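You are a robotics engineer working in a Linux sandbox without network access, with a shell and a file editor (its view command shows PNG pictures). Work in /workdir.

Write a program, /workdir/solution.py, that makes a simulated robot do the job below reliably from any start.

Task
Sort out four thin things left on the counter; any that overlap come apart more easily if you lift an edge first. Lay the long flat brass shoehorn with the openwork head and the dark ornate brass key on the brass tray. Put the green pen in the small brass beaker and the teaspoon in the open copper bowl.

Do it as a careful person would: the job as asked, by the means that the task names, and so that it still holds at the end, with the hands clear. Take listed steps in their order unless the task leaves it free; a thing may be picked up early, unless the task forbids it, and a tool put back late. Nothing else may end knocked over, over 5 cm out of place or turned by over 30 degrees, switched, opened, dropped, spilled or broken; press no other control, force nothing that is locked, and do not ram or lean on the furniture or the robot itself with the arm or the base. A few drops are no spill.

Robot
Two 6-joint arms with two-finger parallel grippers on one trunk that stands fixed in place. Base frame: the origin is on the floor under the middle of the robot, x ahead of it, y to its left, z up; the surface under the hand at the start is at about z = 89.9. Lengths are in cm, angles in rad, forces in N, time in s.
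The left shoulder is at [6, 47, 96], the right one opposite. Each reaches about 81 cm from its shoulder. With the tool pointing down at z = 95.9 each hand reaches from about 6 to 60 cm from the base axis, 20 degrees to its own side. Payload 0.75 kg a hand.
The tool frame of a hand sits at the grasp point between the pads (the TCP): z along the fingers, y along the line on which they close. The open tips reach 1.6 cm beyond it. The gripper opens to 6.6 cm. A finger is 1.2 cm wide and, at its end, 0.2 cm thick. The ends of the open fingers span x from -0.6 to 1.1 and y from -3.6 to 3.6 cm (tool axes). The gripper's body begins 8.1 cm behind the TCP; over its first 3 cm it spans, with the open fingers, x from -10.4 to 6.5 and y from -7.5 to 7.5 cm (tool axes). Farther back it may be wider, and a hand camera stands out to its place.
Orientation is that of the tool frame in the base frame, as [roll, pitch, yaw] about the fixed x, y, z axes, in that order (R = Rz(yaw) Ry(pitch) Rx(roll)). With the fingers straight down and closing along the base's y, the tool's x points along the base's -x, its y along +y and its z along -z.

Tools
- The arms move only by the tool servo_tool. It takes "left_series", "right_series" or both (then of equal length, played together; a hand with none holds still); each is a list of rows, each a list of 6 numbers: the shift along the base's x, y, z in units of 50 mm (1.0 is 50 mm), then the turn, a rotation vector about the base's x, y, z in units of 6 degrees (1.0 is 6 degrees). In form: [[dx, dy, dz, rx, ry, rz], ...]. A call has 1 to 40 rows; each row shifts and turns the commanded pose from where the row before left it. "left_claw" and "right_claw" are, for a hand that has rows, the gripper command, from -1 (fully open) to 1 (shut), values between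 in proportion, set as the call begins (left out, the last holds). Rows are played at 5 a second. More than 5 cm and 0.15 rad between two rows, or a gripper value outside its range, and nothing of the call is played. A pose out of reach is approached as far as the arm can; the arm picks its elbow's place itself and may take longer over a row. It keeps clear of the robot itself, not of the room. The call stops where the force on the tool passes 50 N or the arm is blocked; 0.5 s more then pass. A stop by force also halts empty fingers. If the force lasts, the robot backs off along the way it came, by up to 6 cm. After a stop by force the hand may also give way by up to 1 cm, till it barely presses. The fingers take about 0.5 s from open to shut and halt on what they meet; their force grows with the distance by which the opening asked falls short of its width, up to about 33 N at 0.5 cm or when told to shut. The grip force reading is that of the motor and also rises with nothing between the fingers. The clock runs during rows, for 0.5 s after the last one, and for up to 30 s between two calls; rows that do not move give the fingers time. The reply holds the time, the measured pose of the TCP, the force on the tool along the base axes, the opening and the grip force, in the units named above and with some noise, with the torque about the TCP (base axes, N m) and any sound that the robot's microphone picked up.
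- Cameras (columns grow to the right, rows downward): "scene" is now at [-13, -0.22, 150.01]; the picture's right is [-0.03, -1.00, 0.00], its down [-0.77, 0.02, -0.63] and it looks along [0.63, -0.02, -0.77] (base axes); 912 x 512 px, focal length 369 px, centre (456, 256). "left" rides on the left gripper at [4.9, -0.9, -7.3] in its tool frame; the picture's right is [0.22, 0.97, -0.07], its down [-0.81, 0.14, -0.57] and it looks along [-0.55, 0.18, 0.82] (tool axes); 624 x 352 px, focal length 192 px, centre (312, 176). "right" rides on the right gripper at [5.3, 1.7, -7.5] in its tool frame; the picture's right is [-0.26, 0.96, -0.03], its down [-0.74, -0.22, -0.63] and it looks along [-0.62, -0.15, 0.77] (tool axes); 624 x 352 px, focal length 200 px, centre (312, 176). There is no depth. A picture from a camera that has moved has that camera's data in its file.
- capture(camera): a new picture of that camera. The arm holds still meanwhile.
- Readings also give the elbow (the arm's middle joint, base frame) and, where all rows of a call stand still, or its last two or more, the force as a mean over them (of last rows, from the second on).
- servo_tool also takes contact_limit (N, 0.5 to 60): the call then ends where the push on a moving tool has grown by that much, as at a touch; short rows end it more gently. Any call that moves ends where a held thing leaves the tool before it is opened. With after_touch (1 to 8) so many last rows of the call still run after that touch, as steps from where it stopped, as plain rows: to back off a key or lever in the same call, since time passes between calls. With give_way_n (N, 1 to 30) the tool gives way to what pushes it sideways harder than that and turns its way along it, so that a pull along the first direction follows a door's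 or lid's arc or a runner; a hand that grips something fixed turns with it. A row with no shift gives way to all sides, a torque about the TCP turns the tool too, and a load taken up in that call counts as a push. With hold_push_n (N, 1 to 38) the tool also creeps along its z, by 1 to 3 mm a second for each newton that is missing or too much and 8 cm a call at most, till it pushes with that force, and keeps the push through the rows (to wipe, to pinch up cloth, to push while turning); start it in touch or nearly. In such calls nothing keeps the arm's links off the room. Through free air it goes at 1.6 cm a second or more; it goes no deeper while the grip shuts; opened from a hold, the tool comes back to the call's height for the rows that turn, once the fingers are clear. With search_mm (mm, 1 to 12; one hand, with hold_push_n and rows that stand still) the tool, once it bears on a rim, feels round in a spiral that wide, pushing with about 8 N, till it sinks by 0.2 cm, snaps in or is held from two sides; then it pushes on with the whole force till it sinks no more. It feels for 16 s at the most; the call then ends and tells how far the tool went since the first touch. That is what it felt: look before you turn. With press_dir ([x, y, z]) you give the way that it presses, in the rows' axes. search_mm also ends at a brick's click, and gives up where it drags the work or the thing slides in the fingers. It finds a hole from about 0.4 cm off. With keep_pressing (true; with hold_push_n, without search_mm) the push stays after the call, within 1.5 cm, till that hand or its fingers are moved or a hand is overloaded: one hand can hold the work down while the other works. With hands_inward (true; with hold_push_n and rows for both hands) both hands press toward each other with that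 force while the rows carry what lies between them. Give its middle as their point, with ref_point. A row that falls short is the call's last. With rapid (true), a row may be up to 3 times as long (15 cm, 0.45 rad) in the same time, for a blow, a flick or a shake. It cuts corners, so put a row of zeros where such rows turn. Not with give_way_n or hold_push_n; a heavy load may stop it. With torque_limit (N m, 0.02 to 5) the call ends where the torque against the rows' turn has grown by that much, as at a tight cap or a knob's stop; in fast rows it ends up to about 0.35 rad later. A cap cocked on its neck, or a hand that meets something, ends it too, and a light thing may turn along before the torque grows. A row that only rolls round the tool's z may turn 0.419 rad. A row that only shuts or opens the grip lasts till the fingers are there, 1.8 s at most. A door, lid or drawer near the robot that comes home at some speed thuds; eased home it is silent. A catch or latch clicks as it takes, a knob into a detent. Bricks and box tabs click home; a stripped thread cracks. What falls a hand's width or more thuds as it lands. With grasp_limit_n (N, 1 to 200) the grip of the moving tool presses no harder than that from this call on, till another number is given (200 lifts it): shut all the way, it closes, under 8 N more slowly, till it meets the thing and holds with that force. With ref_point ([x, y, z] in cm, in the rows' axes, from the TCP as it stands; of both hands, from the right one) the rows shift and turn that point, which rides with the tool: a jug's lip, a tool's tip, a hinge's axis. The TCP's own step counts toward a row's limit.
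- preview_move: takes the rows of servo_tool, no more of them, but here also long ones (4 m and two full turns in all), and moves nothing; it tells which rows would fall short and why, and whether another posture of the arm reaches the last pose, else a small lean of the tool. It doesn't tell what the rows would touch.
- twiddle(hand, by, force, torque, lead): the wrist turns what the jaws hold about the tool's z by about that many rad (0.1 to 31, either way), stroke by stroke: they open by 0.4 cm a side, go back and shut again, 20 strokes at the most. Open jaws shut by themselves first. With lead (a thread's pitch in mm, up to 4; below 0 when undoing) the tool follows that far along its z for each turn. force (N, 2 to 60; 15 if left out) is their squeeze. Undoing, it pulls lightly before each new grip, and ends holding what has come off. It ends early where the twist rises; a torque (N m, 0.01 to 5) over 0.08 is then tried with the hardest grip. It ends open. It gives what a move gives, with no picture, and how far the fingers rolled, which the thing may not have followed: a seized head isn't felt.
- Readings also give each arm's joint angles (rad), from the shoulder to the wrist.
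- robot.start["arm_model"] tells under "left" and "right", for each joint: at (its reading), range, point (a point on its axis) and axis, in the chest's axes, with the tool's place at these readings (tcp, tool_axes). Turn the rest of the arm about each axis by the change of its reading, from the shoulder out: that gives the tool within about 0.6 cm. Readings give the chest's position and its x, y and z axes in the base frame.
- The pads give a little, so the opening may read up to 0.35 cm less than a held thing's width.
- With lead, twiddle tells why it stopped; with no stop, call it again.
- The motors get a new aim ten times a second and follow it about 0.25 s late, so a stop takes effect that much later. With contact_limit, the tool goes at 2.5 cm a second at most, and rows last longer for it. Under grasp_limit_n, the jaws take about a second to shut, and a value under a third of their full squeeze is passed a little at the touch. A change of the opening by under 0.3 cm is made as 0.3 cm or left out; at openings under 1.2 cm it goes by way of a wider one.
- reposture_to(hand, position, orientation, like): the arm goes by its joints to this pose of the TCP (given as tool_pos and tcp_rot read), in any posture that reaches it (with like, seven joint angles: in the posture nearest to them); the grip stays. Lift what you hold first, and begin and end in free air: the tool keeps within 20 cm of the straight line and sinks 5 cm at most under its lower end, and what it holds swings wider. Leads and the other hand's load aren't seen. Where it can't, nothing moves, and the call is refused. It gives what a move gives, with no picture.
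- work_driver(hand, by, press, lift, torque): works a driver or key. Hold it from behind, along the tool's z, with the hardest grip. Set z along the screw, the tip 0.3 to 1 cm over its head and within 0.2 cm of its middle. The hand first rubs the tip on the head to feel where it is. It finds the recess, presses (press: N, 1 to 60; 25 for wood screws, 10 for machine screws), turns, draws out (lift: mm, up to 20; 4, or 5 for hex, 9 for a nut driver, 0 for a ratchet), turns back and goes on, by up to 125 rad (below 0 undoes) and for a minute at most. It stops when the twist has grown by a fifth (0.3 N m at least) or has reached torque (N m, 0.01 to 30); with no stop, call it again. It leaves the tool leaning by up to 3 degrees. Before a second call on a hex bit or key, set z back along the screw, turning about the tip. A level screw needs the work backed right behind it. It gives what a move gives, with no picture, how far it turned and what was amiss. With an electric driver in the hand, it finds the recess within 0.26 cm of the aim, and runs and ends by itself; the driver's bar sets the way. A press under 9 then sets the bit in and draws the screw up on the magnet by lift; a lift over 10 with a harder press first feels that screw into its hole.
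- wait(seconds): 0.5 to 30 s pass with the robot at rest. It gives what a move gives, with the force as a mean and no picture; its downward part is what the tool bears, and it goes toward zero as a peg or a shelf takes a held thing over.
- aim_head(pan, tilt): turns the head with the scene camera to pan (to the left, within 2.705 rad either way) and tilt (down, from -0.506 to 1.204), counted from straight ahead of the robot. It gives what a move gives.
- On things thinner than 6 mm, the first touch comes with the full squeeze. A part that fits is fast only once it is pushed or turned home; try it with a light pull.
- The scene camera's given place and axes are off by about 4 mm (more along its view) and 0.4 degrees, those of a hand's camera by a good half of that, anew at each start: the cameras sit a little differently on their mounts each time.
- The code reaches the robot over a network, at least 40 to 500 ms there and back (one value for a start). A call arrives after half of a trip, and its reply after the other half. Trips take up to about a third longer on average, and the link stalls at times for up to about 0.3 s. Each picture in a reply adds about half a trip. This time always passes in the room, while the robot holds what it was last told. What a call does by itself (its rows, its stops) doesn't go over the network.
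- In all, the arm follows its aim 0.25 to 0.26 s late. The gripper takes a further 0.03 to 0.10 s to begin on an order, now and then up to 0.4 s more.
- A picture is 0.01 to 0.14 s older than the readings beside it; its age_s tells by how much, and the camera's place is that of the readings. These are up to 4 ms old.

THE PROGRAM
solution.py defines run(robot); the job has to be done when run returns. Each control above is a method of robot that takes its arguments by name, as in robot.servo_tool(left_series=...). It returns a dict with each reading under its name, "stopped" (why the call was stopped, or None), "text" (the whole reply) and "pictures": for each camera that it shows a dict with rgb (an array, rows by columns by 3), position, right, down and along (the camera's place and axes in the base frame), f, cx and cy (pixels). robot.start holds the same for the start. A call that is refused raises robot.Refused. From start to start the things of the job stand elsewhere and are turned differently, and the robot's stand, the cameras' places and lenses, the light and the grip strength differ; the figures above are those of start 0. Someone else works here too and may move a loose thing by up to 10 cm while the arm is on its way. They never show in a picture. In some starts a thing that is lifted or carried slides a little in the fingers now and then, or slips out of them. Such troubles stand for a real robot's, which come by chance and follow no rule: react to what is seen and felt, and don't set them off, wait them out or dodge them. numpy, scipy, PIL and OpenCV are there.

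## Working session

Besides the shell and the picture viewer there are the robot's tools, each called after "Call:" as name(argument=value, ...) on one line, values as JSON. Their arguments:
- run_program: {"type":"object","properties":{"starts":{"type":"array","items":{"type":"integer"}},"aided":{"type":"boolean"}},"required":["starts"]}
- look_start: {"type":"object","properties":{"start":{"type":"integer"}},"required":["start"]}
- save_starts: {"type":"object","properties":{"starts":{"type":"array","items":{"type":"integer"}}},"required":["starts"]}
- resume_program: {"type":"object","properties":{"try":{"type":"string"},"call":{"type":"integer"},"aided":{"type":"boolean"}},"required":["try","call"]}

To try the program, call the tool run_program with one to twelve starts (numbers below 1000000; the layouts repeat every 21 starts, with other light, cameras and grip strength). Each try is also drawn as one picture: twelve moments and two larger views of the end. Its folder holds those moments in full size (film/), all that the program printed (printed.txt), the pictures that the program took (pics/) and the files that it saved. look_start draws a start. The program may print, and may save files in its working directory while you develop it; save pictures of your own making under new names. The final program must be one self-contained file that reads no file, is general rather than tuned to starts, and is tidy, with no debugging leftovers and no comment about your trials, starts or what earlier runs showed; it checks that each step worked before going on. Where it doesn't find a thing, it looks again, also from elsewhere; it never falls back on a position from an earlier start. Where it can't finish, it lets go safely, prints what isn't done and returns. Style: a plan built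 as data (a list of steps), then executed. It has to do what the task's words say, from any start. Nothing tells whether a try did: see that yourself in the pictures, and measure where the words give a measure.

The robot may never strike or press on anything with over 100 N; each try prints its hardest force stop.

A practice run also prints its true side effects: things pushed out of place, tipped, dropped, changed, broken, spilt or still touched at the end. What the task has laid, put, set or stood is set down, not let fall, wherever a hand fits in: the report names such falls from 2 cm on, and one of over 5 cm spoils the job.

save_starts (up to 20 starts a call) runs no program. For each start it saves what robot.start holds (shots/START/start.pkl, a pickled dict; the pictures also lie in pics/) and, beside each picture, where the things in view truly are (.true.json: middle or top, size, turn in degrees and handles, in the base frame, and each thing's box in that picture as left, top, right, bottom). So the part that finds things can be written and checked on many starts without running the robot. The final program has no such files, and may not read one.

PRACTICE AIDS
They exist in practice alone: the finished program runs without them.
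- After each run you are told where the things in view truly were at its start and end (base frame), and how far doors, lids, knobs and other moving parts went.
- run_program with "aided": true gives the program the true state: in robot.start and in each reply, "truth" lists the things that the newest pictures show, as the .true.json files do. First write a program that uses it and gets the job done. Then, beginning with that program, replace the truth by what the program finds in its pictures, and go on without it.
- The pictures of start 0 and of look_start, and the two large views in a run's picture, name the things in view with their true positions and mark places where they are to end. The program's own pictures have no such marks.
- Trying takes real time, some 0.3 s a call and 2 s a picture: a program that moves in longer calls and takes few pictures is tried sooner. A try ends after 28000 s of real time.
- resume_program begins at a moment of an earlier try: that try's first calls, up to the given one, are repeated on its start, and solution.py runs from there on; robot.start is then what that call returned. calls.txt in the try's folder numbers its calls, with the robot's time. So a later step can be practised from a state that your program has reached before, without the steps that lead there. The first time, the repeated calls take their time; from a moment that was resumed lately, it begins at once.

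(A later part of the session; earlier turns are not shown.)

```bash
cd /workdir && cat src/a_base.py src/c_arm.py
```

```text
"""Sorts a shoehorn, a key, a pen and a teaspoon onto a tray, into a beaker and into a bowl.

Lengths are in cm, angles in degrees and poses are 4 x 4 matrices in the base frame.
A thing's own frame lies on the surface under its middle, with x along its length.
"""
import copy
import re
from collections import Counter, namedtuple
from contextlib import contextmanager

import cv2
import numpy as np
from scipy.spatial.transform import Rotation

Step = namedtuple("Step", "item place")
PLAN = [
    Step("shoehorn", "tray"),
    Step("key", "tray"),
    Step("pen", "beaker"),
    Step("teaspoon", "bowl"),
]
PLACES = dict(PLAN)

# A place to take an item by: its x and height, the jaws' opening, and how far the fingers
# may lean along the item and cant across it without weakening the hold.
Grip = namedtuple("Grip", "x height opening lean cant")
# discs: (x, radius) of circles that cover the item; width: at its grips; height: of its axis;
# grips: the best one first.
Item = namedtuple("Item", "discs width height grips")
ITEMS = {
    "shoehorn": Item([(-11, 1.1), (-9, 0.9), (-7, 0.7), (-5, 0.5), (-3, 0.4), (-1, 0.4), (1, 0.4),
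                      (3, 0.5), (6, 2.4), (7.7, 2.4), (11, 1)], 0.7, 0.35,
                     [Grip(1.7, 0.35, 2.8, 28, 0), Grip(-0.8, 0.35, 2.8, 21, 0)]),
    "key": Item([(-4.8, 1), (-2.8, 1), (-0.7, 0.4), (2.1, 2.5), (4.4, 1.5)], 0.7, 0.3,
                [Grip(-0.5, 0.3, 2.6, 14, 0)]),
    "pen": Item([(x, 0.6) for x in np.linspace(-6.5, 6.5, 9)], 1.0, 0.5,
                [Grip(-2.6, 0.5, 3.0, 35, 7), Grip(2.6, 0.5, 3.0, 35, 7)]),
    "teaspoon": Item([(-6.5, 0.5), (-4.5, 0.5), (-2.5, 0.4), (-0.5, 0.3), (1.5, 0.3), (4, 1.4), (5.7, 1.3)],
                     0.5, 0.8, [Grip(0.3, 1.1, 2.6, 35, 28), Grip(-2.2, 0.65, 2.6, 35, 14)]),
}
# Walls of the round vessels as (radius, height), from the foot to the rim.
WALLS = {
    "beaker": [(2.3, 0.0), (2.7, 1.8), (3.1, 4.0), (3.3, 7.5)],
    "bowl": [(3.2, 0.0), (4.6, 1.0), (5.4, 3.0), (5.9, 5.0)],
}
FULL_WALLS = {"beaker": WALLS["beaker"] + [(7, 12.5)], "bowl": WALLS["bowl"] + [(9, 7)]}  # round what sticks out
FLOORS = {"beaker": 1.0, "bowl": 0.5, "tray": 0.4}
TRAY_HALF, TRAY_FLOOR_HALF, TRAY_HEIGHT = np.array([13.0, 9.0]), np.array([10.3, 6.2]), 1.5


class Setback(Exception):
    """An action did not work out; the step starts again from a fresh look."""


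# ---------------------------------------------------------------- geometry

def shift(x=0.0, y=0.0, z=0.0):
    offset = np.stack(np.broadcast_arrays(x, y, z), -1)
    pose = np.tile(np.eye(4), offset.shape[:-1] + (1, 1))
    pose[..., :3, 3] = offset
    return pose


def turn(axis, angle):
    angle = np.radians(angle)
    i, j = {"x": (1, 2), "y": (2, 0), "z": (0, 1)}[axis]
    pose = np.tile(np.eye(4), np.shape(angle) + (1, 1))
    pose[..., i, i] = pose[..., j, j] = np.cos(angle)
    pose[..., j, i], pose[..., i, j] = np.sin(angle), -np.sin(angle)
    return pose


def apply(pose, points):
    """Points (n x 3) as seen from outside each of the poses."""
    return np.asarray(points) @ np.swapaxes(pose[..., :3, :3], -1, -2) + pose[..., None, :3, 3]


def combinations(*values):
    return [a.ravel() for a in np.meshgrid(*values, indexing="ij")]


def heading(pose):
    return np.degrees(np.arctan2(pose[..., 1, 0], pose[..., 0, 0]))


def difference(start, end):
    """The shift and the rotation vector that lead from one pose to another."""
    rotation = Rotation.from_matrix(end[:3, :3] @ start[:3, :3].T)
    return end[:3, 3] - start[:3, 3], rotation.as_rotvec(degrees=True)


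def length(vectors):
    return np.linalg.norm(vectors, axis=-1)


def apart(first, second):
    """The distance between two poses, seen from above."""
    return length((first - second)[..., :2, 3])


def excess(value, limit):
    return np.maximum(value - limit, 0)


# ---------------------------------------------------------------- arms

DOWN = turn("y", 180)
UPPER_ARM, FOREARM, HAND, FINGERTIP, FULL_OPENING = 30.59, 30.0, 19.98, 1.6, 6.6
LONGEST_REACH = 60.1  # of the wrist from the shoulder
# The parts of the hand as balls (x, y, z, radius) in the tool frame; a finger's y is from its pad.
FINGER_BALLS = ([(0.25, 0.1, 1, 0.6)] + [(x, 0.6, -0.5, 0.75) for x in (-0.3, 0.8)]
                + [(x, y, -2, 0.85) for x in (-0.6, 1.1) for y in (0.7, 1.6)]
                + [(x, y, z, 1) for x in (-0.8, 1.2) for y in (0.8, 2.3) for z in (-3.7, -6.2)])
BODY_BALLS = [(x, y, -10.4, 2.4) for x in (-1, 1) for y in (-5.4, -1.8, 1.8, 5.4)] + [
    (5.4, 0, -7.9, 1.6), (-5, 0, -13, 2.2), (-8.3, 0, -12.3, 3), (0, 0, -15, 3.6), (0, 0, -20, 5.5)]


class Arm:
    def __init__(self, robot, side):
        self.robot, self.side, self.reading, self.other = robot, side, robot.start, None
        model = robot.start["arm_model"][side]
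        self.shoulder = np.add(robot.start["chest position"], model["point"][1])
        self.rest = shift(*(self.shoulder + [24, 0, 18])) @ DOWN
        self.command = self.pose
        self.camera = apply(np.linalg.inv(self.pose), [robot.start["pictures"][side]["position"]])[0]

    @property
    def pose(self):
        pose = shift(*self.reading[self.side + "_tool_pos"])
        pose[:3, :3] = Rotation.from_euler("xyz", self.reading[self.side + "_tcp_rot"]).as_matrix()
        return pose

    @property
    def height(self):
        return self.pose[2, 3]

    @property
    def sag(self):
        return self.command[2, 3] - self.height

    @property
    def opening(self):
        return self.reading[self.side + "_gripper_width"]

    @property
    def push(self):
        return self.reading[self.side + "_wrist_force"][2]

    def wrist(self, pose):
        """The wrist's place, from the shoulder."""
        return pose[..., :3, 3] - HAND * pose[..., :3, 2] - self.shoulder

    def angles(self, pose):
        """The forearm's swing and dip and the wrist's roll, bend and spin at a tool pose."""
        wrist = self.wrist(pose)
        span = length(wrist)
        swing = np.degrees(np.arctan2(wrist[..., 1], wrist[..., 0]))
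        corner = (span ** 2 + FOREARM ** 2 - UPPER_ARM ** 2) / (2 * span * FOREARM)
        dip = np.degrees(np.arccos(np.clip(corner, -1, 1)) - np.arcsin(wrist[..., 2] / span))
        m = turn("y", -dip) @ turn("z", -swing) @ pose @ turn("y", -90)
        joints = np.degrees([np.arctan2(m[..., 1, 0], -m[..., 2, 0]),
                             np.arccos(np.clip(m[..., 0, 0], -1, 1)),
                             np.arctan2(m[..., 0, 1], m[..., 0, 2])])
        return np.stack([swing, dip, *joints])

    def strain(self, pose):
        """A cost that grows toward the arm's limits and is infinite beyond them."""
        span = length(self.wrist(pose))
        _, _, roll, bend, spin = np.abs(self.angles(pose))
        within = (span < 59.5) & (span > 20) & (bend > 14) & (bend < 120) & (spin < 165) & (roll < 95)
        cost = (excess(span, 56.5) / 2) ** 2 + (excess(spin, 120) / 50) ** 2 + (excess(30, bend) / 12) ** 2
        return np.where(within, cost + (roll / 70) ** 2, np.inf)

    def within_reach(self, pose, reach=60.0):
        """The pose, drawn level toward the shoulder as far as the arm's length demands."""
        wrist = self.wrist(pose)
        share = np.sqrt(reach ** 2 - wrist[..., 2] ** 2) / length(wrist[..., :2])
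        back = wrist * np.minimum(share - 1, 0)[..., None]
        return shift(back[..., 0], back[..., 1]) @ pose

    def balls(self, opening):
        """Balls that cover the fingers, and balls that cover the rest of the hand."""
        fingers = [(x, side * (opening / 2 + y), z, r) for side in (-1, 1) for x, y, z, r in FINGER_BALLS]
        return np.array(fingers), np.array(BODY_BALLS + [(*(self.camera + [0.4, 0, -0.6]), 1.4)])

    def outline(self, pose, opening):
        """Centres and radii of balls that cover the hand and the forearm, in the base frame."""
        hand = np.concatenate(self.balls(opening))
        swing, dip = self.angles(pose)[:2]
        forearm = apply(turn("z", swing) @ turn("y", dip), np.outer(np.linspace(0, -FOREARM, 9), [1, 0, 0]))
        forearm += (self.wrist(pose) + self.shoulder)[..., None, :]
        return np.concatenate([apply(pose, hand[:, :3]), forearm], -2), np.r_[hand[:, 3], [3.6] * 9]

    def between(self, start, end, stride=3.0):
        """Poses on the straight way to a pose, turning as the wrist's joints allow."""
        first, last = self.angles(start), self.angles(end)
        way = end[:3, 3] - start[:3, 3]
        count = int(max(length(way) / stride, length(last - first) / 5)) + 1
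        share = np.arange(1, count + 1) / count
        swing, dip, roll, bend, spin = first[:, None] + np.outer(last - first, share)
        poses = (shift(*(start[:3, 3, None] + np.outer(way, share))) @ turn("z", swing) @ turn("y", dip)
                 @ turn("x", roll) @ turn("y", bend) @ turn("x", spin) @ turn("y", 90))
        return self.within_reach(poses, LONGEST_REACH)

    def follow(self, poses, opening=None, pause=1):
        """Commands the poses in turn; the opening is set as the move begins."""
        moves, previous = [], self.command
        for pose in [*poses, *[poses[-1]] * pause]:
            offset, rotation = difference(previous, pose)
            parts = int(max(length(offset) / 4.5, length(rotation) / 8)) + 1
            moves += [((np.r_[offset / 5, rotation / 6] / parts).tolist(), pose)] * parts
            previous = pose
        grip = {} if opening is None else {self.side + "_claw": float(1 - 2 * opening / FULL_OPENING)}
        for first in range(0, len(moves), 40):
            rows, reached = zip(*moves[first:first + 40])
            try:
                self.reading = self.robot.servo_tool(**{self.side + "_series": list(rows)}, **grip)
            except self.robot.Refused as refusal:
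                raise Setback(f"a move was refused: {refusal}") from refusal
            self.command = reached[-1]
            if self.reading["stopped"]:
                self.other.reading = self.reading
                self.command, self.other.command = self.pose, self.other.pose
                raise Setback(self.reading["stopped"])
            if any(float(way) > 0.5 for way in re.findall(r"short by ([\d.]+) cm", self.reading["text"])):
                self.command = self.pose
                raise Setback("a pose was out of reach")

    def move(self, pose, opening=None, stride=2.0):
        self.follow(self.between(self.command, pose, stride), opening)

    def set_opening(self, opening):
        self.follow([self.command], opening, pause=3)

    def aim(self, pose, height):
        """Commands this height over the pose, making up for how far the soft joints leave the tool aside."""
        trail = self.command[:2, 3] - self.pose[:2, 3]
        self.move(shift(*np.clip(trail, -0.8, 0.8), height - pose[2, 3]) @ pose, stride=0.5)

    def heave(self, rise):
        """Commands the tool higher by the shoulder alone, so that it doesn't scrape while that joint sticks."""
        reach = self.command[:3, 3] - self.shoulder
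        hinge = shift(*self.shoulder) @ turn("z", self.angles(self.command)[0])
        angle = np.degrees(rise / (reach @ hinge[:3, 0]))
        self.follow(hinge @ turn("y", -angle * np.linspace(0, 1, 5)[1:]) @ np.linalg.inv(hinge) @ self.command)

    def lift_off(self, rise):
        wanted = self.height + rise
        for _ in range(5):
            if self.height < wanted - 0.4:
                self.heave(wanted - self.height + max(0.5 - self.sag, 0))

    def rise_to(self, pose):
        """Goes to a pose and commands it higher for as long as the arm sags below it."""
        self.aim(pose, pose[2, 3] + max(self.sag, 0))
        for _ in range(4):
            missing = pose[2, 3] - self.height
            if missing < 0.5:
                return
            self.aim(pose, self.command[2, 3] + missing + 0.3)

    def lower_to(self, pose, reserve=0.0):
        """Lowers the tool to a pose and at most the reserve beyond; tells whether it met something."""
        heights = [self.height]
        while self.height > pose[2, 3] - reserve + 0.15:
            step = np.clip(0.7 * (self.height - pose[2, 3] - reserve), 0.3 + 0.2 * max(self.sag, 0), 2.5)
            self.aim(pose, self.command[2, 3] - step)
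            heights.append(self.height)
            stalled = len(heights) > 2 and heights[-3] - self.height < 0.15
            plain = self.push > 15 or (not reserve and self.height < pose[2, 3] + 1)
            if self.sag < (-2.0 if not stalled else -0.5 if plain else -1.2):
                return True
        return False
```

```bash
cd /workdir && cat src/d_plan.py; cat src/z_spy.py; cat mk.sh
```

```text
# ---------------------------------------------------------------- planning

def item_balls(name):
    """Balls that cover an item, in its own frame."""
    return np.array([(x, 0, ITEMS[name].height, r) for x, r in ITEMS[name].discs])


def wall_distance(wall, radius, height):
    distance = np.inf
    for (r0, h0), (r1, h1) in zip(wall, wall[1:]):
        dr, dh = r1 - r0, h1 - h0
        share = np.clip(((radius - r0) * dr + (height - h0) * dh) / (dr * dr + dh * dh), 0, 1)
        distance = np.minimum(distance, np.hypot(radius - r0 - share * dr, height - h0 - share * dh))
    return distance


class World:
    """Where things were last seen."""

    def __init__(self, level, viewpoint):
        self.level, self.viewpoint = level, np.asarray(viewpoint)
        self.poses = {}
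        self.delivered = set()  # items that were let go over their place
        self.filled = set()  # vessels seen to hold their item
        self.ground = np.zeros((0, 2))

    def relocate(self, place, pose):
        """Notes that a place was moved; the tray takes along what lies on it."""
        old, self.poses[place] = self.poses[place], pose
        motion = min(pose @ turn("z", [0, 180]) @ np.linalg.inv(old), key=lambda motion: abs(heading(motion)))
        for name in ITEMS.keys() & self.poses.keys():
            if place == "tray" and lies_on_tray(name, self.poses[name], old):
                self.poses[name] = motion @ self.poses[name]

    def distance(self, points):
        """How far points are from the vessels and from what sticks out of them."""
        height, distance = points[..., 2] - self.level, np.full(points.shape[:-1], np.inf)
        full = {PLACES[item] for item in self.delivered - self.poses.keys()}
        for name in WALLS.keys() & self.poses.keys():
            wall = (FULL_WALLS if name in full else WALLS)[name]
            radius = length(points[..., :2] - self.poses[name][:2, 3])
            distance = np.minimum(distance, wall_distance(wall, radius, height))
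        return distance

    def clearance(self, arm, poses, opening):
        """The room left round the fingers and round the rest of the hand, at each tool pose."""
        fingers, body = arm.balls(opening)
        points = apply(poses, body[:, :3])
        room = np.minimum(self.distance(points), points[..., 2] - self.level - TRAY_HEIGHT)
        return ((self.distance(apply(poses, fingers[:, :3])) - fingers[:, 3]).min(-1),
                (room - body[:, 3]).min(-1))

    def gap(self, points, ignore=None):
        """How far points are from the items, seen from above."""
        gap = np.full(points.shape[:-1], np.inf)
        for name in ITEMS.keys() & self.poses.keys() - {ignore}:
            balls = item_balls(name)
            for centre, radius in zip(apply(self.poses[name], balls[:, :3]), balls[:, 3]):
                gap = np.minimum(gap, length(points[..., :2] - centre[:2]) - radius)
        return gap

    def beyond_tray(self, points):
        if "tray" not in self.poses:
            return np.full(points.shape[:-1], np.inf)
        return (np.abs(apply(np.linalg.inv(self.poses["tray"]), points)[..., :2]) - TRAY_HALF).max(-1)

    def within_edge(self, points):
        if "counter edge" not in self.poses:
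            return np.full(points.shape[:-1], np.inf)
        return apply(np.linalg.inv(self.poses["counter edge"]), points)[..., 0]

    def room(self, points, ignore=None):
        """How far points on the counter are from its edge and from everything on it."""
        return np.min([self.gap(points, ignore), self.distance(points) - 2, self.beyond_tray(points),
                       self.within_edge(points)], 0)

    def mark_ground(self):
        """Notes grid points that lie between the things, and so on the counter."""
        if len(self.poses) < 3:
            raise Setback("too little of the counter is to be seen")
        hull = cv2.convexHull(np.float32([pose[:2, 3] for pose in self.poses.values()]))
        grid = zip(*combinations(np.arange(20.0, 58, 4), np.arange(-60.0, 60, 5)))
        self.ground = np.array([point for point in grid if cv2.pointPolygonTest(hull, point, True) > -3])


# Ways to set an item down: its poses, their costs and the offsets from which it is lowered.
Spots = namedtuple("Spots", "place poses costs entries")


class Route(namedtuple("Route", "cost arm grip grasp place spot entry")):
    """How an item is taken (the grasp is the tool's pose in the item's frame) and where it is set down."""

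    @property
    def goal(self):
        return self.spot @ self.grasp

    @property
    def above(self):
        return shift(*self.entry) @ self.goal


def grasps(grip):
    """Tool poses in an item's frame, with the fingertips on the surface, and their costs."""
    flip, lean, cant = combinations([0, 180], *[np.arange(-most, most + 1, 7) for most in (grip.lean, grip.cant)])
    corner = 0.6 * np.sin(np.radians(lean))
    depth = (grip.height - grip.opening / 2 * np.sin(np.radians(np.abs(cant)))) / np.cos(np.radians(cant))
    poses = (shift(grip.x, 0, grip.height) @ turn("z", flip) @ turn("x", cant)
             @ shift(-corner, 0, np.abs(corner) - depth) @ turn("y", lean) @ DOWN @ shift(-0.25, 0, -FINGERTIP))
    return poses, 3 * (lean / grip.lean) ** 2 + (cant / 11) ** 2


def footing_costs(world, name, poses, opening):
    """The cost of setting the fingertips down by another item, the tray's rim or, if low, the counter's edge."""
    tips = apply(poses, [(x, y * opening / 2, FINGERTIP) for x in (-0.35, 0.85) for y in (-1, 0, 1)])
    rim = np.abs(world.beyond_tray(tips) + 1) - 1
    edge = world.within_edge(tips) - 1.5 + 4 * (tips[..., 2] - world.poses[name][2, 3])
    return 3 * excess(0.6, np.min([world.gap(tips, name), rim, edge], (0, -1)))


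def tray_overhang(name, poses, tray):
    """How far an item reaches beyond the tray's flat floor."""
    balls = item_balls(name)
    points = apply(np.linalg.inv(tray) @ poses, balls[:, :3])
    return (np.abs(points[..., :2]) + balls[:, 3:] - TRAY_FLOOR_HALF).max((-1, -2))


def lies_on_tray(name, pose, tray):
    return tray_overhang(name, pose, tray) < (TRAY_HALF - TRAY_FLOOR_HALF).min() + 0.7


def tray_spots(world, name, grip):
    x, y, yaw = combinations(np.arange(-7, 7.1, 0.5), np.arange(-4, 4.1, 0.5), np.arange(0, 360, 5))
    poses = world.poses["tray"] @ shift(x, y, FLOORS["tray"]) @ turn("z", yaw)
    overhang, balls = tray_overhang(name, poses, world.poses["tray"]), item_balls(name)
    gap = (world.gap(apply(poses, balls[:, :3]), name) - balls[:, 3]).min(-1)
    costs = (excess(overhang, -0.3) / 0.7) ** 2 + (excess(2.0, gap) / 0.7) ** 2
    best = [np.flatnonzero(yaw == angle)[costs[yaw == angle].argmin()] for angle in np.unique(yaw)]
    pitches = [-10, 0, 10] if name == "key" else [0]
    index, roll, pitch = combinations([i for i in best if overhang[i] < 1.9], np.arange(-24, 25, 8), pitches)
    tilted = turn("y", pitch) @ turn("x", roll)
    lowest = (apply(tilted, balls[:, :3] * [1, 0, 0])[..., 2] - np.abs(tilted[:, 2, 1:2]) * balls[:, 3]).min(-1)
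    return Spots("tray", poses[index] @ shift(z=-lowest) @ tilted,
                 costs[index] - costs.min() + (roll / 18) ** 2 + (pitch / 12) ** 2,
                 np.tile([0, 0, 3.5], (len(index), 1)))


def beaker_spots(world, name, grip):
    """The pen stands nearly upright on the end that is farther from the fingers."""
    yaw, tilt, roll = combinations(np.arange(0, 360, 15), [5, 12, 19], np.arange(-180, 180, 30))
    base = world.poses["beaker"] @ turn("z", yaw)
    aside = 3.0 * np.tan(np.radians(tilt))
    poses = (base @ shift(aside, 0, FLOORS["beaker"] + 0.3) @ turn("y", 90 - tilt) @ turn("x", roll)
             @ shift(-7.1, 0, -ITEMS[name].height) @ turn("z", 180 * (grip.x > 0)))
    costs = (roll / 70) ** 2 + (tilt / 13) ** 2
    return Spots("beaker", poses, costs, [0, 0, 8.5] - aside[:, None] * base[:, :3, 0])


def bowl_spots(world, name, grip):
    """The spoon's scoop is on the bowl's floor and its handle slants up over the rim."""
    yaw, tilt, roll = combinations(np.arange(0, 360, 15), np.arange(36, 61, 6), np.arange(-60, 61, 15))
    base = world.poses["bowl"] @ turn("z", yaw)
    scoop = np.hypot(2.1 * np.sin(np.radians(tilt)), 0.7 * np.cos(np.radians(tilt)))
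    poses = (base @ shift(tilt / 27, 0, FLOORS["bowl"] + scoop) @ turn("y", tilt) @ turn("x", roll)
             @ shift(-4.7, 0, -1))
    return Spots("bowl", poses, (roll / 40) ** 2 + ((tilt - 36) / 12) ** 2, np.tile([-1, 0, 6.0], (len(yaw), 1)))


HOVER = np.array([0, 0, 3.0])


def tool_costs(world, arm, poses, entries, opening):
    """The cost of working at each tool pose and of coming in to it; infinite where it can't be done."""
    raised = poses.copy()
    raised[..., :3, 3] += entries
    costs = np.where(length(arm.wrist(raised)) < 60, 0.0, np.inf)
    near = np.isfinite(costs)
    costs[near] = np.maximum(arm.strain(poses[near]), arm.strain(raised[near]))
    near = np.isfinite(costs)
    fingers, body = world.clearance(arm, poses[near], opening)
    costs[near] += np.where((fingers > 0.2) & (body > 0.6),
                            (excess(1.6, fingers) / 0.45) ** 2 + (excess(2.5, body) / 0.9) ** 2, np.inf)
    return costs


def hidden_share(world, arm, poses, vessel):
    """How much the arm hides from the scene camera, at each tool pose: of a vessel, and of the space over it."""
    radius, height = WALLS[vessel][-1]
    marks = [(0, 0, height), (-radius, 0, height / 3), (0, radius, height / 2), (0, -radius, height / 2),
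             (0, -1.5, height + 3), (0, 1.5, height + 3), (0, -1.5, height + 7), (0, 1.5, height + 7)]
    rays = world.poses[vessel][:3, 3] + marks - world.viewpoint
    centres, radii = arm.outline(poses, 1)
    centres -= world.viewpoint
    aside = (centres ** 2).sum(-1, keepdims=True) - (centres @ rays.T / length(rays)) ** 2
    hidden = (aside < radii[:, None] ** 2).any(-2)
    return hidden[:, :4].mean(-1), hidden[:, 4:].mean(-1)


def release_opening(name):
    return ITEMS[name].width + 1.2


def spot_costs(world, arm, name, spots, grasp_poses):
    """A table of costs: a row for each spot, a column for each grasp."""
    poses = spots.poses[:, None] @ grasp_poses
    costs = spots.costs[:, None] + tool_costs(world, arm, poses, spots.entries[:, None], release_opening(name))
    if spots.place in WALLS:
        i, j = np.nonzero(np.isfinite(costs))
        vessel, over = hidden_share(world, arm, shift(*spots.entries[i].T) @ poses[i, j], spots.place)
        costs[i, j] += 4 * vessel ** 2 + 3 * over * (spots.place == "beaker")
    return costs


def counter_spots(world, name, grip=None):
    """Free places on the counter where an item can wait for a better grasp or for the other hand."""
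    index, yaw = combinations(np.arange(len(world.ground)), np.arange(0, 360, 30))
    poses = shift(*world.ground[index].T, world.level) @ turn("z", yaw)
    balls = item_balls(name)
    room = (world.room(apply(poses, balls[:, :3]), name) - balls[:, 3]).min(-1)
    return Spots("counter", poses[room > 2], excess(4, room[room > 2]), np.tile(HOVER, ((room > 2).sum(), 1)))


SPOTS = {"tray": tray_spots, "beaker": beaker_spots, "bowl": bowl_spots, "counter": counter_spots}


def plan_route(world, arms, step, failed, detour_cost=9.0):
    """The best hand, grasp and spot for a step, by way of the counter if no hand can do it at once.

    Grasps like the failed ones cost more.
    """
    name, routes, ways = step.item, [], []
    stops = counter_spots(world, name)
    onward = np.full(len(stops.poses), np.inf)
    for arm in arms:
        for rank, grip in enumerate(ITEMS[name].grips):
            poses, costs = grasps(grip)
            costs = costs + rank + sum(2 * np.exp(-length(length(poses - grasp)) ** 2) for grasp in failed)
            spots = SPOTS[step.place](world, name, grip)
            take = (costs + tool_costs(world, arm, world.poses[name] @ poses, HOVER, grip.opening)
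                    + footing_costs(world, name, world.poses[name] @ poses, grip.opening))
            put, stop = (spot_costs(world, arm, name, where, poses) for where in (spots, stops))
            onward = np.minimum(onward, (stop + costs + put.min(0)).min(1) + detour_cost)
            ways.append((arm, grip, poses, take, spots, put, stop))
    for arm, grip, poses, take, spots, put, stop in ways:
        for where, total in ((spots, take + put), (stops, take + stop + onward[:, None])):
            if np.isfinite(total).any():
                i, j = np.unravel_index(total.argmin(), total.shape)
                routes.append(Route(total[i, j], arm, grip, poses[j], where.place, where.poses[i], where.entries[i]))
    if not routes:
        raise Setback("no hand can reach it and take it there")
    return min(routes, key=lambda route: route.cost)


def plan_spot(world, route, name, place):
    """The route with the best spot for its grasp, rather one like the spot that it has."""
    spots = SPOTS[place](world, name, route.grip)
    costs = spot_costs(world, route.arm, name, spots, route.grasp[None])[:, 0]
    if not np.isfinite(costs).any():
        raise Setback(f"the {place} can't be reached with this grasp")
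    change = (spots.poses - route.spot)[:, :3]
    i = (costs + 0.4 * length(length(change[..., :3])) + 0.02 * length(change[..., 3])).argmin()
    return route._replace(cost=costs[i], place=place, spot=spots.poses[i], entry=spots.entries[i])


def plan_path(world, arm, goal, opening, load=None):
    """The lowest way to the goal on which the hand and its load (balls in the tool frame) stay clear.

    It is commanded higher by as much as the arm sags.
    """
    sag = max(arm.sag, 0)
    start, paths = shift(z=-sag) @ arm.command, []
    low, high = sorted([start[2, 3], goal[2, 3]])
    for height in [low, (low + high) / 2, *(high + np.arange(0, 16, 3))]:
        corners = [arm.within_reach(shift(z=height - pose[2, 3]) @ pose, 59)
                   for pose in (start, goal) if height > pose[2, 3]]
        stations = [start, *corners, goal]
        legs = list(zip(stations, stations[1:]))
        fine = np.concatenate([[start], *[arm.between(a, b, 1.0) for a, b in legs]])
        room = np.minimum(*world.clearance(arm, fine, opening))
        if load is not None:
            points = apply(fine, load[:, :3])
            free = np.minimum(world.distance(points) - load[:, 3], points[..., 2] - world.level - 1)
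            room = np.minimum(room, free.min(-1))
        along = np.r_[0, np.cumsum(length(np.diff(fine[:, :3, 3], axis=0)))]
        wanted = np.minimum(np.minimum(room[0] + 0.1 * along, room[-1] + 0.1 * (along[-1] - along)), 2.8)
        lack = (wanted - room).max() + excess(arm.angles(fine)[3].max(), 124)
        paths.append((max(lack, 0.3), np.concatenate([arm.between(a, b) for a, b in legs])))
        if lack <= 0.3:
            break
    return arm.within_reach(shift(z=sag) @ min(paths, key=lambda path: path[0])[1], LONGEST_REACH)



# ================= development only
import pickle, traceback, time as _time
np.set_printoptions(precision=2, suppress=True, linewidth=200)
NAMES={'brass big key':'key','brass shoehorn':'shoehorn','pen':'pen','teaspoon':'teaspoon','brass beaker':'beaker','copper weighing bowl':'bowl','tarnished brass tray':'tray'}
LOG=[]
TRUTH={}
def note(tag,**k): LOG.append(('note',tag,k))
class Spy:
    def __init__(s,robot):
        s._r=robot; s.start=robot.start; s.Refused=robot.Refused; s._log('start',{},robot.start)
    def _log(s,name,k,r):
        q=dict(r); q['pictures']={c:{**p,'rgb':cv2.imencode('.png',p['rgb'])[1]} for c,p in r['pictures'].items()}
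        for t in r.get('truth',[]):
            if t['name'] in NAMES: TRUTH[NAMES[t['name']]]=t
        LOG.append((name,k,q))
    def __getattr__(s,name):
        def f(**k):
            r=getattr(s._r,name)(**k); s._log(name,k,r); return r
        return f
def _wrap(name):
    f=getattr(Job,name)
    def state(j,a):
        r=j.route
        return dict(args=[x for x in a if isinstance(x,(str,bool,float))],level=j.world.level,poses=dict(j.world.poses),filled=set(j.world.filled),held=j.held,off=j.scene_offset.copy(),
                    route=r and dict(cost=r.cost,side=r.arm.side,gx=r.grip.x,grasp=r.grasp,place=r.place,spot=r.spot,sag=r.arm.sag))
    def g(j,*a,**k):
        note('>'+name,**state(j,a))
        try: r=f(j,*a,**k)
        except Setback as e: note('!'+name,why=str(e),**state(j,a)); raise
        note('<'+name,**state(j,a))
        if name=='check_hold' or name=='has_moved' and k.get('lowered'): j.robot.capture(camera=j.route.arm.side)
        return r
    setattr(Job,name,g)
if 'Job' in globals():
    for _n in('survey','straddle','take','bring','let_go','park','sight','has_moved','check_hold','line_up'): _wrap(_n)
    def _wv(name):
        f=getattr(View,name)
        def g(v,*a,**k):
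            m=f(v,*a,**k); note('='+name,name=a[0],score=m.score,pose=m.pose); return m
        setattr(View,name,g)
    for _n in('find','find_on_tray','find_in_vessel','find_close','find_around','find_held'):
        if hasattr(View,_n): _wv(_n)
_run=run
def run(robot):
    try: _run(Spy(robot))
    except Exception: print(traceback.format_exc())
    finally: pickle.dump(LOG,open('log.pkl','wb'))
cat src/a_base.py src/c_arm.py src/b_vision.py src/d_plan.py src/e_job.py $@ > solution.py; python3 -c "import solution"; wc -l solution.py
```

```bash
cd /workdir && cat src/b_vision.py
```

```text
# ---------------------------------------------------------------- vision

# How a material stands out from its surroundings: weights on lightness, greenness, warmth and detail,
# and where these are compared: cm inside an outline, and pixels outside it.
Material = namedtuple("Material", "weights inside outside", defaults=[0.25, 1.7])
BRASS, DARK_BRASS = Material((-1, 6, 4, 1)), Material((-2.6, 4, 1, 0.5))
EMBOSSED, BRASS_ON_BRASS = Material((-1, 5, 3, 1.1), outside=4.5), Material((-5, -4, 8, 0))
GREEN, BLACK, STEEL = Material((0, 1.8, -1, 0)), Material((-1.5, -1, -2.2, 0)), Material((0.3, -2.5, -4, 0), outside=3)
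TARNISH, SMOOTH_FLOOR = Material((0, 12, -1.5, 0), 0.7, 2.3), Material((0, 0, 0, -2), 4.8, 0)
GOLD, COPPER, LIT = [Material(weights, 0.7, 2.3) for weights in [(-0.2, 3, 1.8, 0), (0, -2, 3, 0), (3, 0, 0, 0)]]

# One half of each thing's outline as (x, y, z, material of the stretch that ends there).
# For the round vessels x points away from the camera.
OUTLINES = {
    "shoehorn": [(-12, 0, 0.3, None), (-11.8, 0.8, 0.4, EMBOSSED), (-11.1, 1.13, 0.4, EMBOSSED),
                 (-4.5, 0.38, 0.35, EMBOSSED), (3.5, 0.38, 0.35, EMBOSSED), (4.6, 1.7, 0.35, EMBOSSED),
                 (6.1, 2.4, 0.35, EMBOSSED), (7.7, 2.4, 0.35, EMBOSSED), (9.2, 1.7, 0.35, EMBOSSED),
                 (10, 0.7, 0.35, EMBOSSED)],
    "key": [(-5.8, 0, 0.3, None), (-5.5, 0.75, 0.3, BRASS), (-4.75, 1.05, 0.3, BRASS), (-4, 0.75, 0.3, BRASS),
            (-3.7, 0.32, 0.3, None), (1.1, 0.36, 0.3, DARK_BRASS), (1.1, 1.6, 0.3, DARK_BRASS),
            (1.7, 2.5, 0.3, DARK_BRASS), (2.6, 2.5, 0.3, DARK_BRASS), (3.2, 1.7, 0.3, DARK_BRASS),
            (3.6, 1.2, 0.3, None), (4.5, 1.55, 0.3, DARK_BRASS), (5.4, 1.1, 0.3, DARK_BRASS),
            (5.8, 0, 0.3, DARK_BRASS)],
    "pen": [(-6.3, 0, 0.5, None), (-6.2, 0.42, 0.5, GREEN), (-3, 0.52, 0.5, GREEN), (1.75, 0.52, 0.5, GREEN),
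            (5.15, 0.5, 0.5, BLACK), (6.6, 0.2, 0.5, STEEL)],
    "teaspoon": [(-7, 0, 0.1, None), (-6.6, 0.38, 0.1, STEEL), (-1.9, 0.32, 0.6, STEEL), (2.4, 0.25, 1.2, STEEL),
                 (3.2, 1, 1.1, STEEL), (4.5, 1.42, 1.1, STEEL), (6.2, 1, 1.2, STEEL), (7, 0, 1.2, STEEL)],
    "tray": [(-13, 0, 0.9, None), (-13, 8.2, 0.9, TARNISH), (-12.2, 9, 0.9, None), (12.2, 9, 0.9, TARNISH),
             (13, 8.2, 0.9, None), (13, 0, 0.9, TARNISH),
             (-12.7, 0, 0.9, None), (-12.7, 4, 0.9, SMOOTH_FLOOR), (-9, 8.7, 0.9, None), (9, 8.7, 0.9, SMOOTH_FLOOR),
             (12.7, 4, 0.9, None), (12.7, 0, 0.9, SMOOTH_FLOOR)],
    "beaker": [(-2.5, 0, 1, None), (-1.9, 1.7, 1, GOLD), (-0.7, 2.6, 2, GOLD), (-0.2, 3.2, 7.5, GOLD),
               (2.2, 2.4, 7.5, GOLD), (3.3, 0, 7.5, GOLD)],
    "bowl": [(-5.2, 0, 0.5, None), (-4.5, 2.7, 0.5, COPPER), (-3.2, 4.6, 1.5, COPPER), (-1.9, 5.7, 5, COPPER),
             (1.4, 5.4, 5, COPPER), (3.9, 3.4, 5, COPPER), (5, 0, 5, COPPER)],
    "counter edge": [(0, 0, 0, None), (0, 36, 0, LIT)],
}
OUTLINES["shoehorn on tray"] = [(x, y, z, BRASS_ON_BRASS) for x, y, z, _ in OUTLINES["shoehorn"]]
WORKSPACE = shift(45)  # the middle of the arms' reach
LANDMARKS = ["counter edge", "beaker", "bowl", "tray"]
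# The corners of a finger in the tool frame, y from its pad.
FINGER_CORNERS = np.array([(x, y, z) for back, front, thickness, z in
                           [(-0.5, 0.9, 0.2, 1.6), (-1.6, 2, 3.7, -3.2), (-1.7, 2.1, 4, -5), (-1.6, 2, 3.2, -7)]
                           for x in (back, front) for y in (0, thickness)])

Match = namedtuple("Match", "score pose")


def best(matches):
    return max(matches, key=lambda match: match.score)


def stretches(points):
    return np.stack([points[:-1], points[1:]], 1)


def probes(name, pixel):
    """Points inside and outside both sides of an outline (n x 4 x 3), and the weights of their cues."""
    spacing = 1.2 if name in LANDMARKS else 0.8
    points, weights = [], []
    for (*start, _), (*end, material) in zip(OUTLINES[name], OUTLINES[name][1:]):
        if material is None:
            continue
        way = np.subtract(end, start)
        normal = np.array([-way[1], way[0] + way[2], 0]) / np.hypot(way[1], way[0] + way[2])
        count = int(length(way) / spacing + 1.5)
        for share in (np.arange(count) + 0.5) / count:
            edge = start + share * way
            pair = np.array([edge - material.inside * normal, edge + (0.15 + material.outside * pixel) * normal])
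            points.append([*pair, *(pair * [1, -1, 1])])
            weights.append(material.weights)
    return np.array(points), np.float32(weights)


def evidence(inside_left, outside_left, inside_right, outside_right):
    """How much the contrasts on the two sides speak for a thing being there; 0 where they are hidden."""
    left, right = inside_left - outside_left, inside_right - outside_right
    both = 0.7 * np.tanh(np.fmin(left, right)) + 0.3 * np.tanh(np.fmax(left, right)) - 0.25
    return np.nan_to_num(np.where(np.isnan(left + right), both / 2, both))


class View:
    """A picture as lightness, greenness, warmth and detail, with NaN where the robot is in the way."""

    def __init__(self, picture, offset=0.0):
        self.position, self.focus = np.add(picture["position"], offset), picture["f"]
        self.axes = np.array([picture["right"], picture["down"], picture["along"]])
        self.centre = np.array([picture["cx"], picture["cy"]]) - 0.5
        logs = np.log(cv2.GaussianBlur(np.float32(picture["rgb"]), (0, 0), 0.7) + 8)
        colours = logs @ np.float32([[1 / 3, 1 / 3, 1 / 3], [-1, 2, -1], [1, 0, -1]]).T
        slope = cv2.GaussianBlur(np.hypot(*np.gradient(colours[..., 0])), (0, 0), 0.7)
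        self.cues = np.dstack([colours, np.log(slope + 0.02)])

    def project(self, points):
        local = (points - self.position) @ self.axes.T
        return self.centre + self.focus * local[..., :2] / np.maximum(local[..., 2:], 0.1)

    def hide(self, corners):
        cv2.fillConvexPoly(self.cues, cv2.convexHull(np.int32(self.project(corners))), (np.nan,) * 4)

    def hide_fingers(self, arm):
        for side in (-1, 1):
            self.hide(apply(arm.pose, (FINGER_CORNERS + [0, arm.opening / 2 - 0.1, 0]) * [1, side, 1]))

    def hide_balls(self, centres, radii):
        directions = np.column_stack(combinations([-1, -0.35, 0.35, 1], [-1, 0, 1], [-1, 0, 1]))
        for centre, radius in zip(centres, radii):
            self.hide(centre + radius * directions / length(directions)[:, None])

    def sample(self, points):
        pixels = np.float32(self.project(points)).reshape(len(points), -1, 2)
        cues = cv2.remap(self.cues, pixels, None, cv2.INTER_LINEAR, borderValue=(np.nan,) * 4)
        return cues.reshape(*points.shape[:-1], 4)

    def pixel_size(self, pose):
        return length(pose[:3, 3] - self.position) / self.focus

    def scores(self, name, poses):
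        points, weights = probes(name, self.pixel_size(poses[0]))
        cues = self.sample(apply(poses, points.reshape(-1, 3))).reshape(len(poses), -1, 4, 4)
        return evidence(*np.einsum("nmkc,mc->knm", cues, weights)).mean(-1)

    def search(self, name, middle, reach, yaws, cell, **fit):
        """The best match of a thing lying level, on a grid round the middle (a pose)."""
        points, weights = probes(name, self.pixel_size(middle))
        border = int(length(points[..., :2]).max() / cell) + 2
        half = np.int32(np.divide(reach, cell))
        x, y = np.meshgrid(*[cell * np.arange(-n, n + 1) for n in half + border], indexing="ij")
        layers = {z: self.sample(apply(middle, np.dstack([x, y, np.full_like(x, z)])))
                  for z in set(np.round(points[:, 0, 2] * 4) / 4)}
        maps = [layers[np.round(probe[0, 2] * 4) / 4] @ weight for probe, weight in zip(points, weights)]
        matches = []
        for yaw in yaws:
            cells = np.int32(np.round(apply(turn("z", yaw), points)[..., :2] / cell)) + border
            total = 0
            for cue, probe in zip(maps, cells):
                total += evidence(*[cue[i:i + 2 * half[0] + 1, j:j + 2 * half[1] + 1] for i, j in probe])
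            place = cell * (np.unravel_index(total.argmax(), total.shape) - half)
            matches.append(Match(total.max() / len(points), middle @ shift(*place) @ turn("z", yaw)))
        distinct = []
        for _, pose in sorted(matches, key=lambda match: -match.score):
            if all(length((pose - other) @ [12, 0, 0, 1]) > 2 for other in distinct):
                distinct.append(pose)
        return best(self.refine(name, pose, **fit) for pose in distinct[:6])

    def refine(self, name, pose, spread=(0.3, 0.3, 0, 0, 0, 3), pivot=0.0):
        """Fits the outline closely. The spread is the likely shift and turn along x, y and z about the pivot."""
        random = np.random.default_rng(0)
        mean, width = np.zeros(7), np.ones(7)
        for _ in range(12):
            trials = mean + width * random.standard_normal((300, 7))
            trials[0] = mean
            x, y, z, roll, pitch, yaw, growth = (trials * [*spread, 0.025]).T
            poses = pose @ shift(x + pivot, y, z) @ turn("z", yaw) @ turn("y", pitch) @ turn("x", roll)
            sizes = np.eye(4) + growth[:, None, None] * np.diag([1, 1, 1, 0])
            scores = self.scores(name, poses @ sizes @ shift(-pivot))
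            elite = trials[np.argsort(0.004 * (trials ** 2).sum(1) - scores)[:30]]
            mean, width = elite.mean(0), 0.4 * width + 0.6 * elite.std(0)
        return Match(scores[0], poses[0] @ shift(-pivot))

    def find(self, name, level):
        """The best match within the arms' reach."""
        if name == "counter edge":
            return self.search(name, shift(29, 0, level), (10, 0), np.arange(-30, 30, 0.5), 0.3)
        if name == "tray":
            return self.search(name, shift(56, 0, level), (25, 46), np.arange(0, 180, 4), 0.5)
        if name in WALLS:
            return self.search(name, shift(54, 0, level), (23, 46), [-15, 0, 15, 30], 0.4)
        return self.search(name, WORKSPACE @ shift(z=level), (25, 48), np.arange(0, 360, 4), 0.3)

    def find_around(self, name, middle):
        """The best match near a place, of an item that may lean on something."""
        return self.search(name, middle, (12, 12), np.arange(0, 360, 3), 0.25, spread=(0.3, 0.3, 0.2, 4, 4, 3))

    def find_on_tray(self, name, tray):
        name = "shoehorn on tray" if name == "shoehorn" else name
        return self.search(name, tray @ shift(z=FLOORS["tray"]), TRAY_FLOOR_HALF, np.arange(0, 360, 2), 0.2)

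    def find_close(self, name, pose, reach, pivot):
        """The best match in a close view of an item that should be near this pose."""
        return best(self.search(look, pose, reach, np.arange(-16, 17, 2), 0.15, spread=(0.6, 0.25, 0.1, 0, 3, 2),
                                pivot=pivot) for look in OUTLINES if look.startswith(name))

    def facing(self, name, axes):
        """Poses of an item that lies along the x of these poses and shows the camera its outline."""
        camera = apply(np.linalg.inv(axes), [self.position])[..., 0, :]
        return axes @ turn("x", np.degrees(np.arctan2(-camera[..., 1], camera[..., 2]))) @ shift(z=-ITEMS[name].height)

    def find_held(self, name, pose):
        middle = self.facing(name, pose @ shift(z=ITEMS[name].height))
        return self.search(name, middle, (2.5, 3), np.arange(-24, 25, 2), 0.15)

    def find_in_vessel(self, name, vessel, vessel_pose):
        """The best match of an item that stands on a vessel's floor and leans on its rim."""
        radius, height = WALLS[vessel][-1]
        foot, aside, yaw, end = combinations(np.arange(0.6 - radius, 2.1, 0.5), np.arange(-2, 2.1, 0.4),
                                             np.arange(0, 360, 4), [0, 180])
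        tilt = np.degrees(np.arctan2(height - FLOORS[vessel], radius - 0.5 - foot))
        poses = (vessel_pose @ turn("z", yaw) @ shift(foot, aside, FLOORS[vessel]) @ turn("y", -tilt)
                 @ shift(7) @ turn("z", end))
        camera = apply(np.linalg.inv(poses), [self.position])[:, 0]
        poses = self.facing(name, poses)
        scores = np.concatenate([self.scores(name, batch) for batch in np.array_split(poses, 20)])
        scores *= length(camera[:, 1:]) / length(camera)
        return Match(scores.max(), poses[scores.argmax()])

    def hide_thing(self, name, pose, full=False):
        """Keeps what has been found from being taken for something else; of the tray, only its rim."""
        if name == "counter edge":
            patches = [[(x, y, 0) for x in (-12, 0.3) for y in (-60, 60)]]
        elif name == "tray":
            corners = np.array([(1, 1, 1), (-1, 1, 1), (-1, -1, 1), (1, -1, 1), (1, 1, 1)]) * [*TRAY_HALF, 0.9]
            patches = [np.r_[side * [0.82, 0.68, 1], side * [1.02, 1.03, 1]] for side in stretches(corners)]
        elif name in WALLS:
            wall = [(radius, 0, height) for radius, height in (FULL_WALLS if full else WALLS)[name]]
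            patches = [np.concatenate(apply(turn("z", np.arange(0, 360, 20)), wall))]
        else:
            half = np.array([point[:3] for point in OUTLINES[name]], float)
            patches = [np.r_[stretch, stretch * [1, -1, 1]] for stretch in stretches(half)]
        for patch in patches:
            self.hide(apply(pose, patch))
```

```bash
cd /workdir && cat rep.py trace.py ed.py; python rep.py 24.190 | tail -60
```

```text
from dev import *
import sys
def rep(run,verbose=True):
    L=loadlog(run);T={};q=None;line='';fs={};n=-1;sl=[]
    def tp(nm):
        t=T[nm];return shift(*t['centre'][:2],0)@turn('z',t['yaw']+{'shoehorn':-90,'key':90}.get(nm,0))
    print('==',run);first=True;ws=[]
    for name,k,r in L:
        if name!='note':
            n+=1
            if 'time' in r:q=r
            for t in r.get('truth',[]):
                if t['name'] in NAMES:T[NAMES[t['name']]]=t
            continue
        ro=r.get('route');h=ro and ro['side']
        if h: P=shift(*q[h+'_tool_pos']);P[:3,:3]=Rot.from_euler('xyz',q[h+'_tcp_rot']).as_matrix();w=q[h+'_gripper_width']
        if k=='>survey': fs=[]
        if k[0]=='=' and k not in('=find_close','=find_held'): fs.append('%s%s%.2f'%('' if k in('=find_around','=find_on_tray') else ' '+r['name'][:2],{'=find':'','=find_on_tray':'T','=find_in_vessel':'V','=find_around':'A'}[k],r['score']))
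        if k=='<survey':
            e={m:(p-tp(m))[:2,3] for m,p in r['poses'].items() if m in T}
            if line: print(line)
            line='';print(' #%d t%.0f'%(n,q['time']),''.join(fs).replace('0.','.'),*([' lev %.2f'%(r['level']-T['beaker']['foot_top_z'][0]),np.median(list(e.values()),0)] if e else []),*['BAD %s %s'%(m,v) for m,v in e.items() if length(v)>2.2])
        if k=='>take':
            it=r['args'][0];g=r['poses'][it]@ro['grasp'];line='   %s %s>%s c%.1f g%.1f l%.0f c%.0f s%+.0f|'%(it,h[0],ro['place'],ro['cost'],ro['gx'],np.degrees(np.arcsin(g[2,0])),np.degrees(np.arcsin(g[2,1])),ro['grasp'][0,0]);C={m:tp(m) for m in FLOORS if m in T}
        if k in('sight','=find_close'): line+=' %.2f'%r['score']
        if k=='<straddle': line+=' e%s'%(np.linalg.inv(P)@r['poses'][it]@ro['grasp'])[:3,3].round(1)
        if k=='<take': line+=' w%.2f off%s'%(w,r.get('off',np.zeros(3))[:2].round(1))
        if k=='=find' : last=r
        if k=='=find_held': line+=' H%.2f'%r['score']
        if k in('>line_up','<line_up') and T: line+=' pen%s'%(np.array(T['pen']['centre'])-apply(shift(z=0)@P@np.linalg.inv(ro['grasp']),[[0,0,.5]])[0]+np.r_[(r['poses']['beaker']-tp('beaker'))[:2,3],0]).round(1)
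        if k=='>has_moved': known=r['poses'].get(r['args'][0],np.eye(4))
        if k=='<has_moved': line+=' m%.2f/%.1f'%(last['score'],length((last['pose']-known)[:2,3]))
        if k=='<bring':
            line+=' down dz%.1f sag%.1f w%.2f'%(P[2,3]-(ro['spot']@ro['grasp'])[2,3],ro['sag'],w)
            if T and ro['place'] in T: line+=' err%s'%(np.array(T[it]['centre'])-apply(ro['spot'],[[0,0,ITEMS[it].height]])[0]+np.r_[(r['poses'][ro['place']]-tp(ro['place']))[:2,3],0]).round(1)
        if k[0]=='!' and k!='!sight' and k!='!straddle': line+=' !!%s t%.0f %s'%(k,q['time'],r['why'][:64].split(': ')[-1])
        if k=='<park' and line and T: line+=' '+' '.join('%s moved %s'%(m,(tp(m)-C[m])[:2,3]) for m in C if length((tp(m)-C[m])[:2,3])>.35)
    if line: print(line)
if __name__=='__main__':
    for a in sys.argv[1:]:
        for r in ([a] if '.' in a else [a+'.'+d.split('start')[1] for d in sorted(glob.glob('runs/%03d_*'%int(a)))]): rep(r)
from dev import *
import sys
run=sys.argv[1];t0,t1=map(float,sys.argv[2:4]);names=sys.argv[4:]
L=loadlog(run);n=-1
for name,k,r in L:
    if name=='note': continue
    n+=1
    if name!='servo_tool' or not t0<=r['time']<=t1: continue
    h='left' if 'left_series' in k else 'right';rows=np.array(k[h+'_series'])
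    print(n,r['time'],h[0],len(rows),rows.sum(0)[:3]*5,r[h+'_tool_pos'],'F',r[h+'_wrist_force'][2],'w',r[h+'_gripper_width'],[(t['centre'],t['yaw'],t['tilt']) for m in names for t in r.get('truth',[]) if NAMES.get(t['name'])==m],*[l for l in r['text'].split('\n') if not l.startswith(('left_','right_','chest','head','time',h+' joints','truth'))])
def sub(p,*pairs):
    s=open(p).read()
    for a,b in pairs:
        assert s.count(a)==1,(p,a,s.count(a))
        s=s.replace(a,b)
    open(p,'w').write(s)
def cut(p,a,b,new):
    s=open(p).read();i=s.index(a);j=s.index(b,i) if b else len(s)
    open(p,'w').write(s[:i]+new+s[j:])
== 24.190
 #4 t10  co.47 be.67 bo.62 tr.61 pe.59A.25T.04 te.66A.16T.14 sh.67A.58T.21 ke.64A.15T.16  lev 0.50 [-0.89 -0.55]
 #24 t51  co.47 be.65 bo.63 tr.61 pe.59A.59T.03 te.60A.61T.16 sh.67A.68T.16 ke.63A.64T.16  lev 0.05 [-0.41 -0.75]
   shoehorn r>tray c2.7 g1.7 l19 c0 s-1| 0.67 0.44 0.36 0.36 0.32 e[0.1 0.1 0.4] w0.72 off[0.  0.5] m0.47/0.1 m0.19/40.7 down dz-0.1 sag0.4 w0.72 err[-0.2  0.3  0.2] 
 #60 t118  co.47 be.69 bo.62 tr.51 pe.59A.60T.04 te.62A.63T.14 sh.54A.50T.52 ke.64A.65T.14  lev 0.05 [-0.36 -0.18]
   key r>tray c2.8 g-0.5 l1 c1 s-1| 0.64 0.72 -0.03 !!!take t134 it is not where it was seen 
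 #70 t144  co.46 be.68 bo.62 tr.53 pe.60A.60T.04 te.62A.63T.17 sh.54A.53T.53 ke.64A.65T.15  lev 0.05 [-0.25 -0.22]
   key r>tray c2.6 g-0.5 l6 c-1 s+1| 0.67 0.65 0.47 0.48 0.42 e[-0.   0.1  0. ] !!!take t182 the held thing left the tool; the 
 #96 t196  co.46 be.69 bo.62 tr.50 pe.59A.59T.04 te.65A.65T.09 sh.51A.52T.51 ke.66A.67T.15  lev 0.05 [-0.15 -0.77]
   key r>tray c2.6 g-0.5 l6 c-1 s+1| 0.67 0.66 0.51 0.48 0.38 e[0.1 0.1 0. ] w0.85 off[0.3 0.2] m0.31/0.2 m0.18/0.1 down dz-0.1 sag1.3 w0.85 err[ 0.1 -0.2 -0.4] 
 #136 t274  co.47 be.68 bo.62 tr.38 pe.59A.59T.04 te.64A.64T.17 sh.51A.51T.52 ke.45A.47T.44  lev 0.05 [-0.   -0.52]
   pen l>beaker c1.7 g-2.6 l7 c-2 s+1| 0.60 0.56 0.54 0.55 0.52 e[-0.1  0.1  0. ] w0.88 off[0.1 0.5] pen[-0.5 -0.2 -0.1] H0.51 pen[-0.5 -0.2 -0.1] m0.67/0.1 m0.54/0.1 down dz-0.1 sag0.3 w0.88 err[-0.6 -0.1 -0.1] 
 #182 t364  co.47 be.61 bo.62 tr.40 peV.22 pe.12A.05T.04 te.66A.66T.17 sh.52A.52T.52 ke.48A.49T.48  lev 0.05 [-0.34 -0.17]
   teaspoon r>bowl c10.3 g0.3 l-8 c-13 s+1| 0.61 0.67 0.45 0.60 0.59 e[0.  0.  0.1] w0.17 off[0.3 0.3] !!!check_hold t414 it is not between the fingers !!!bring t414 it is not between the fingers 
 #218 t433  co.47 be.60 bo.57 tr.39 peV.24 pe.13A.07T.04 teV.56 te.14A.15T.09 sh.53A.51T.52 ke.47A.48T.47  lev 0.05 [-0.07 -0.35]
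```

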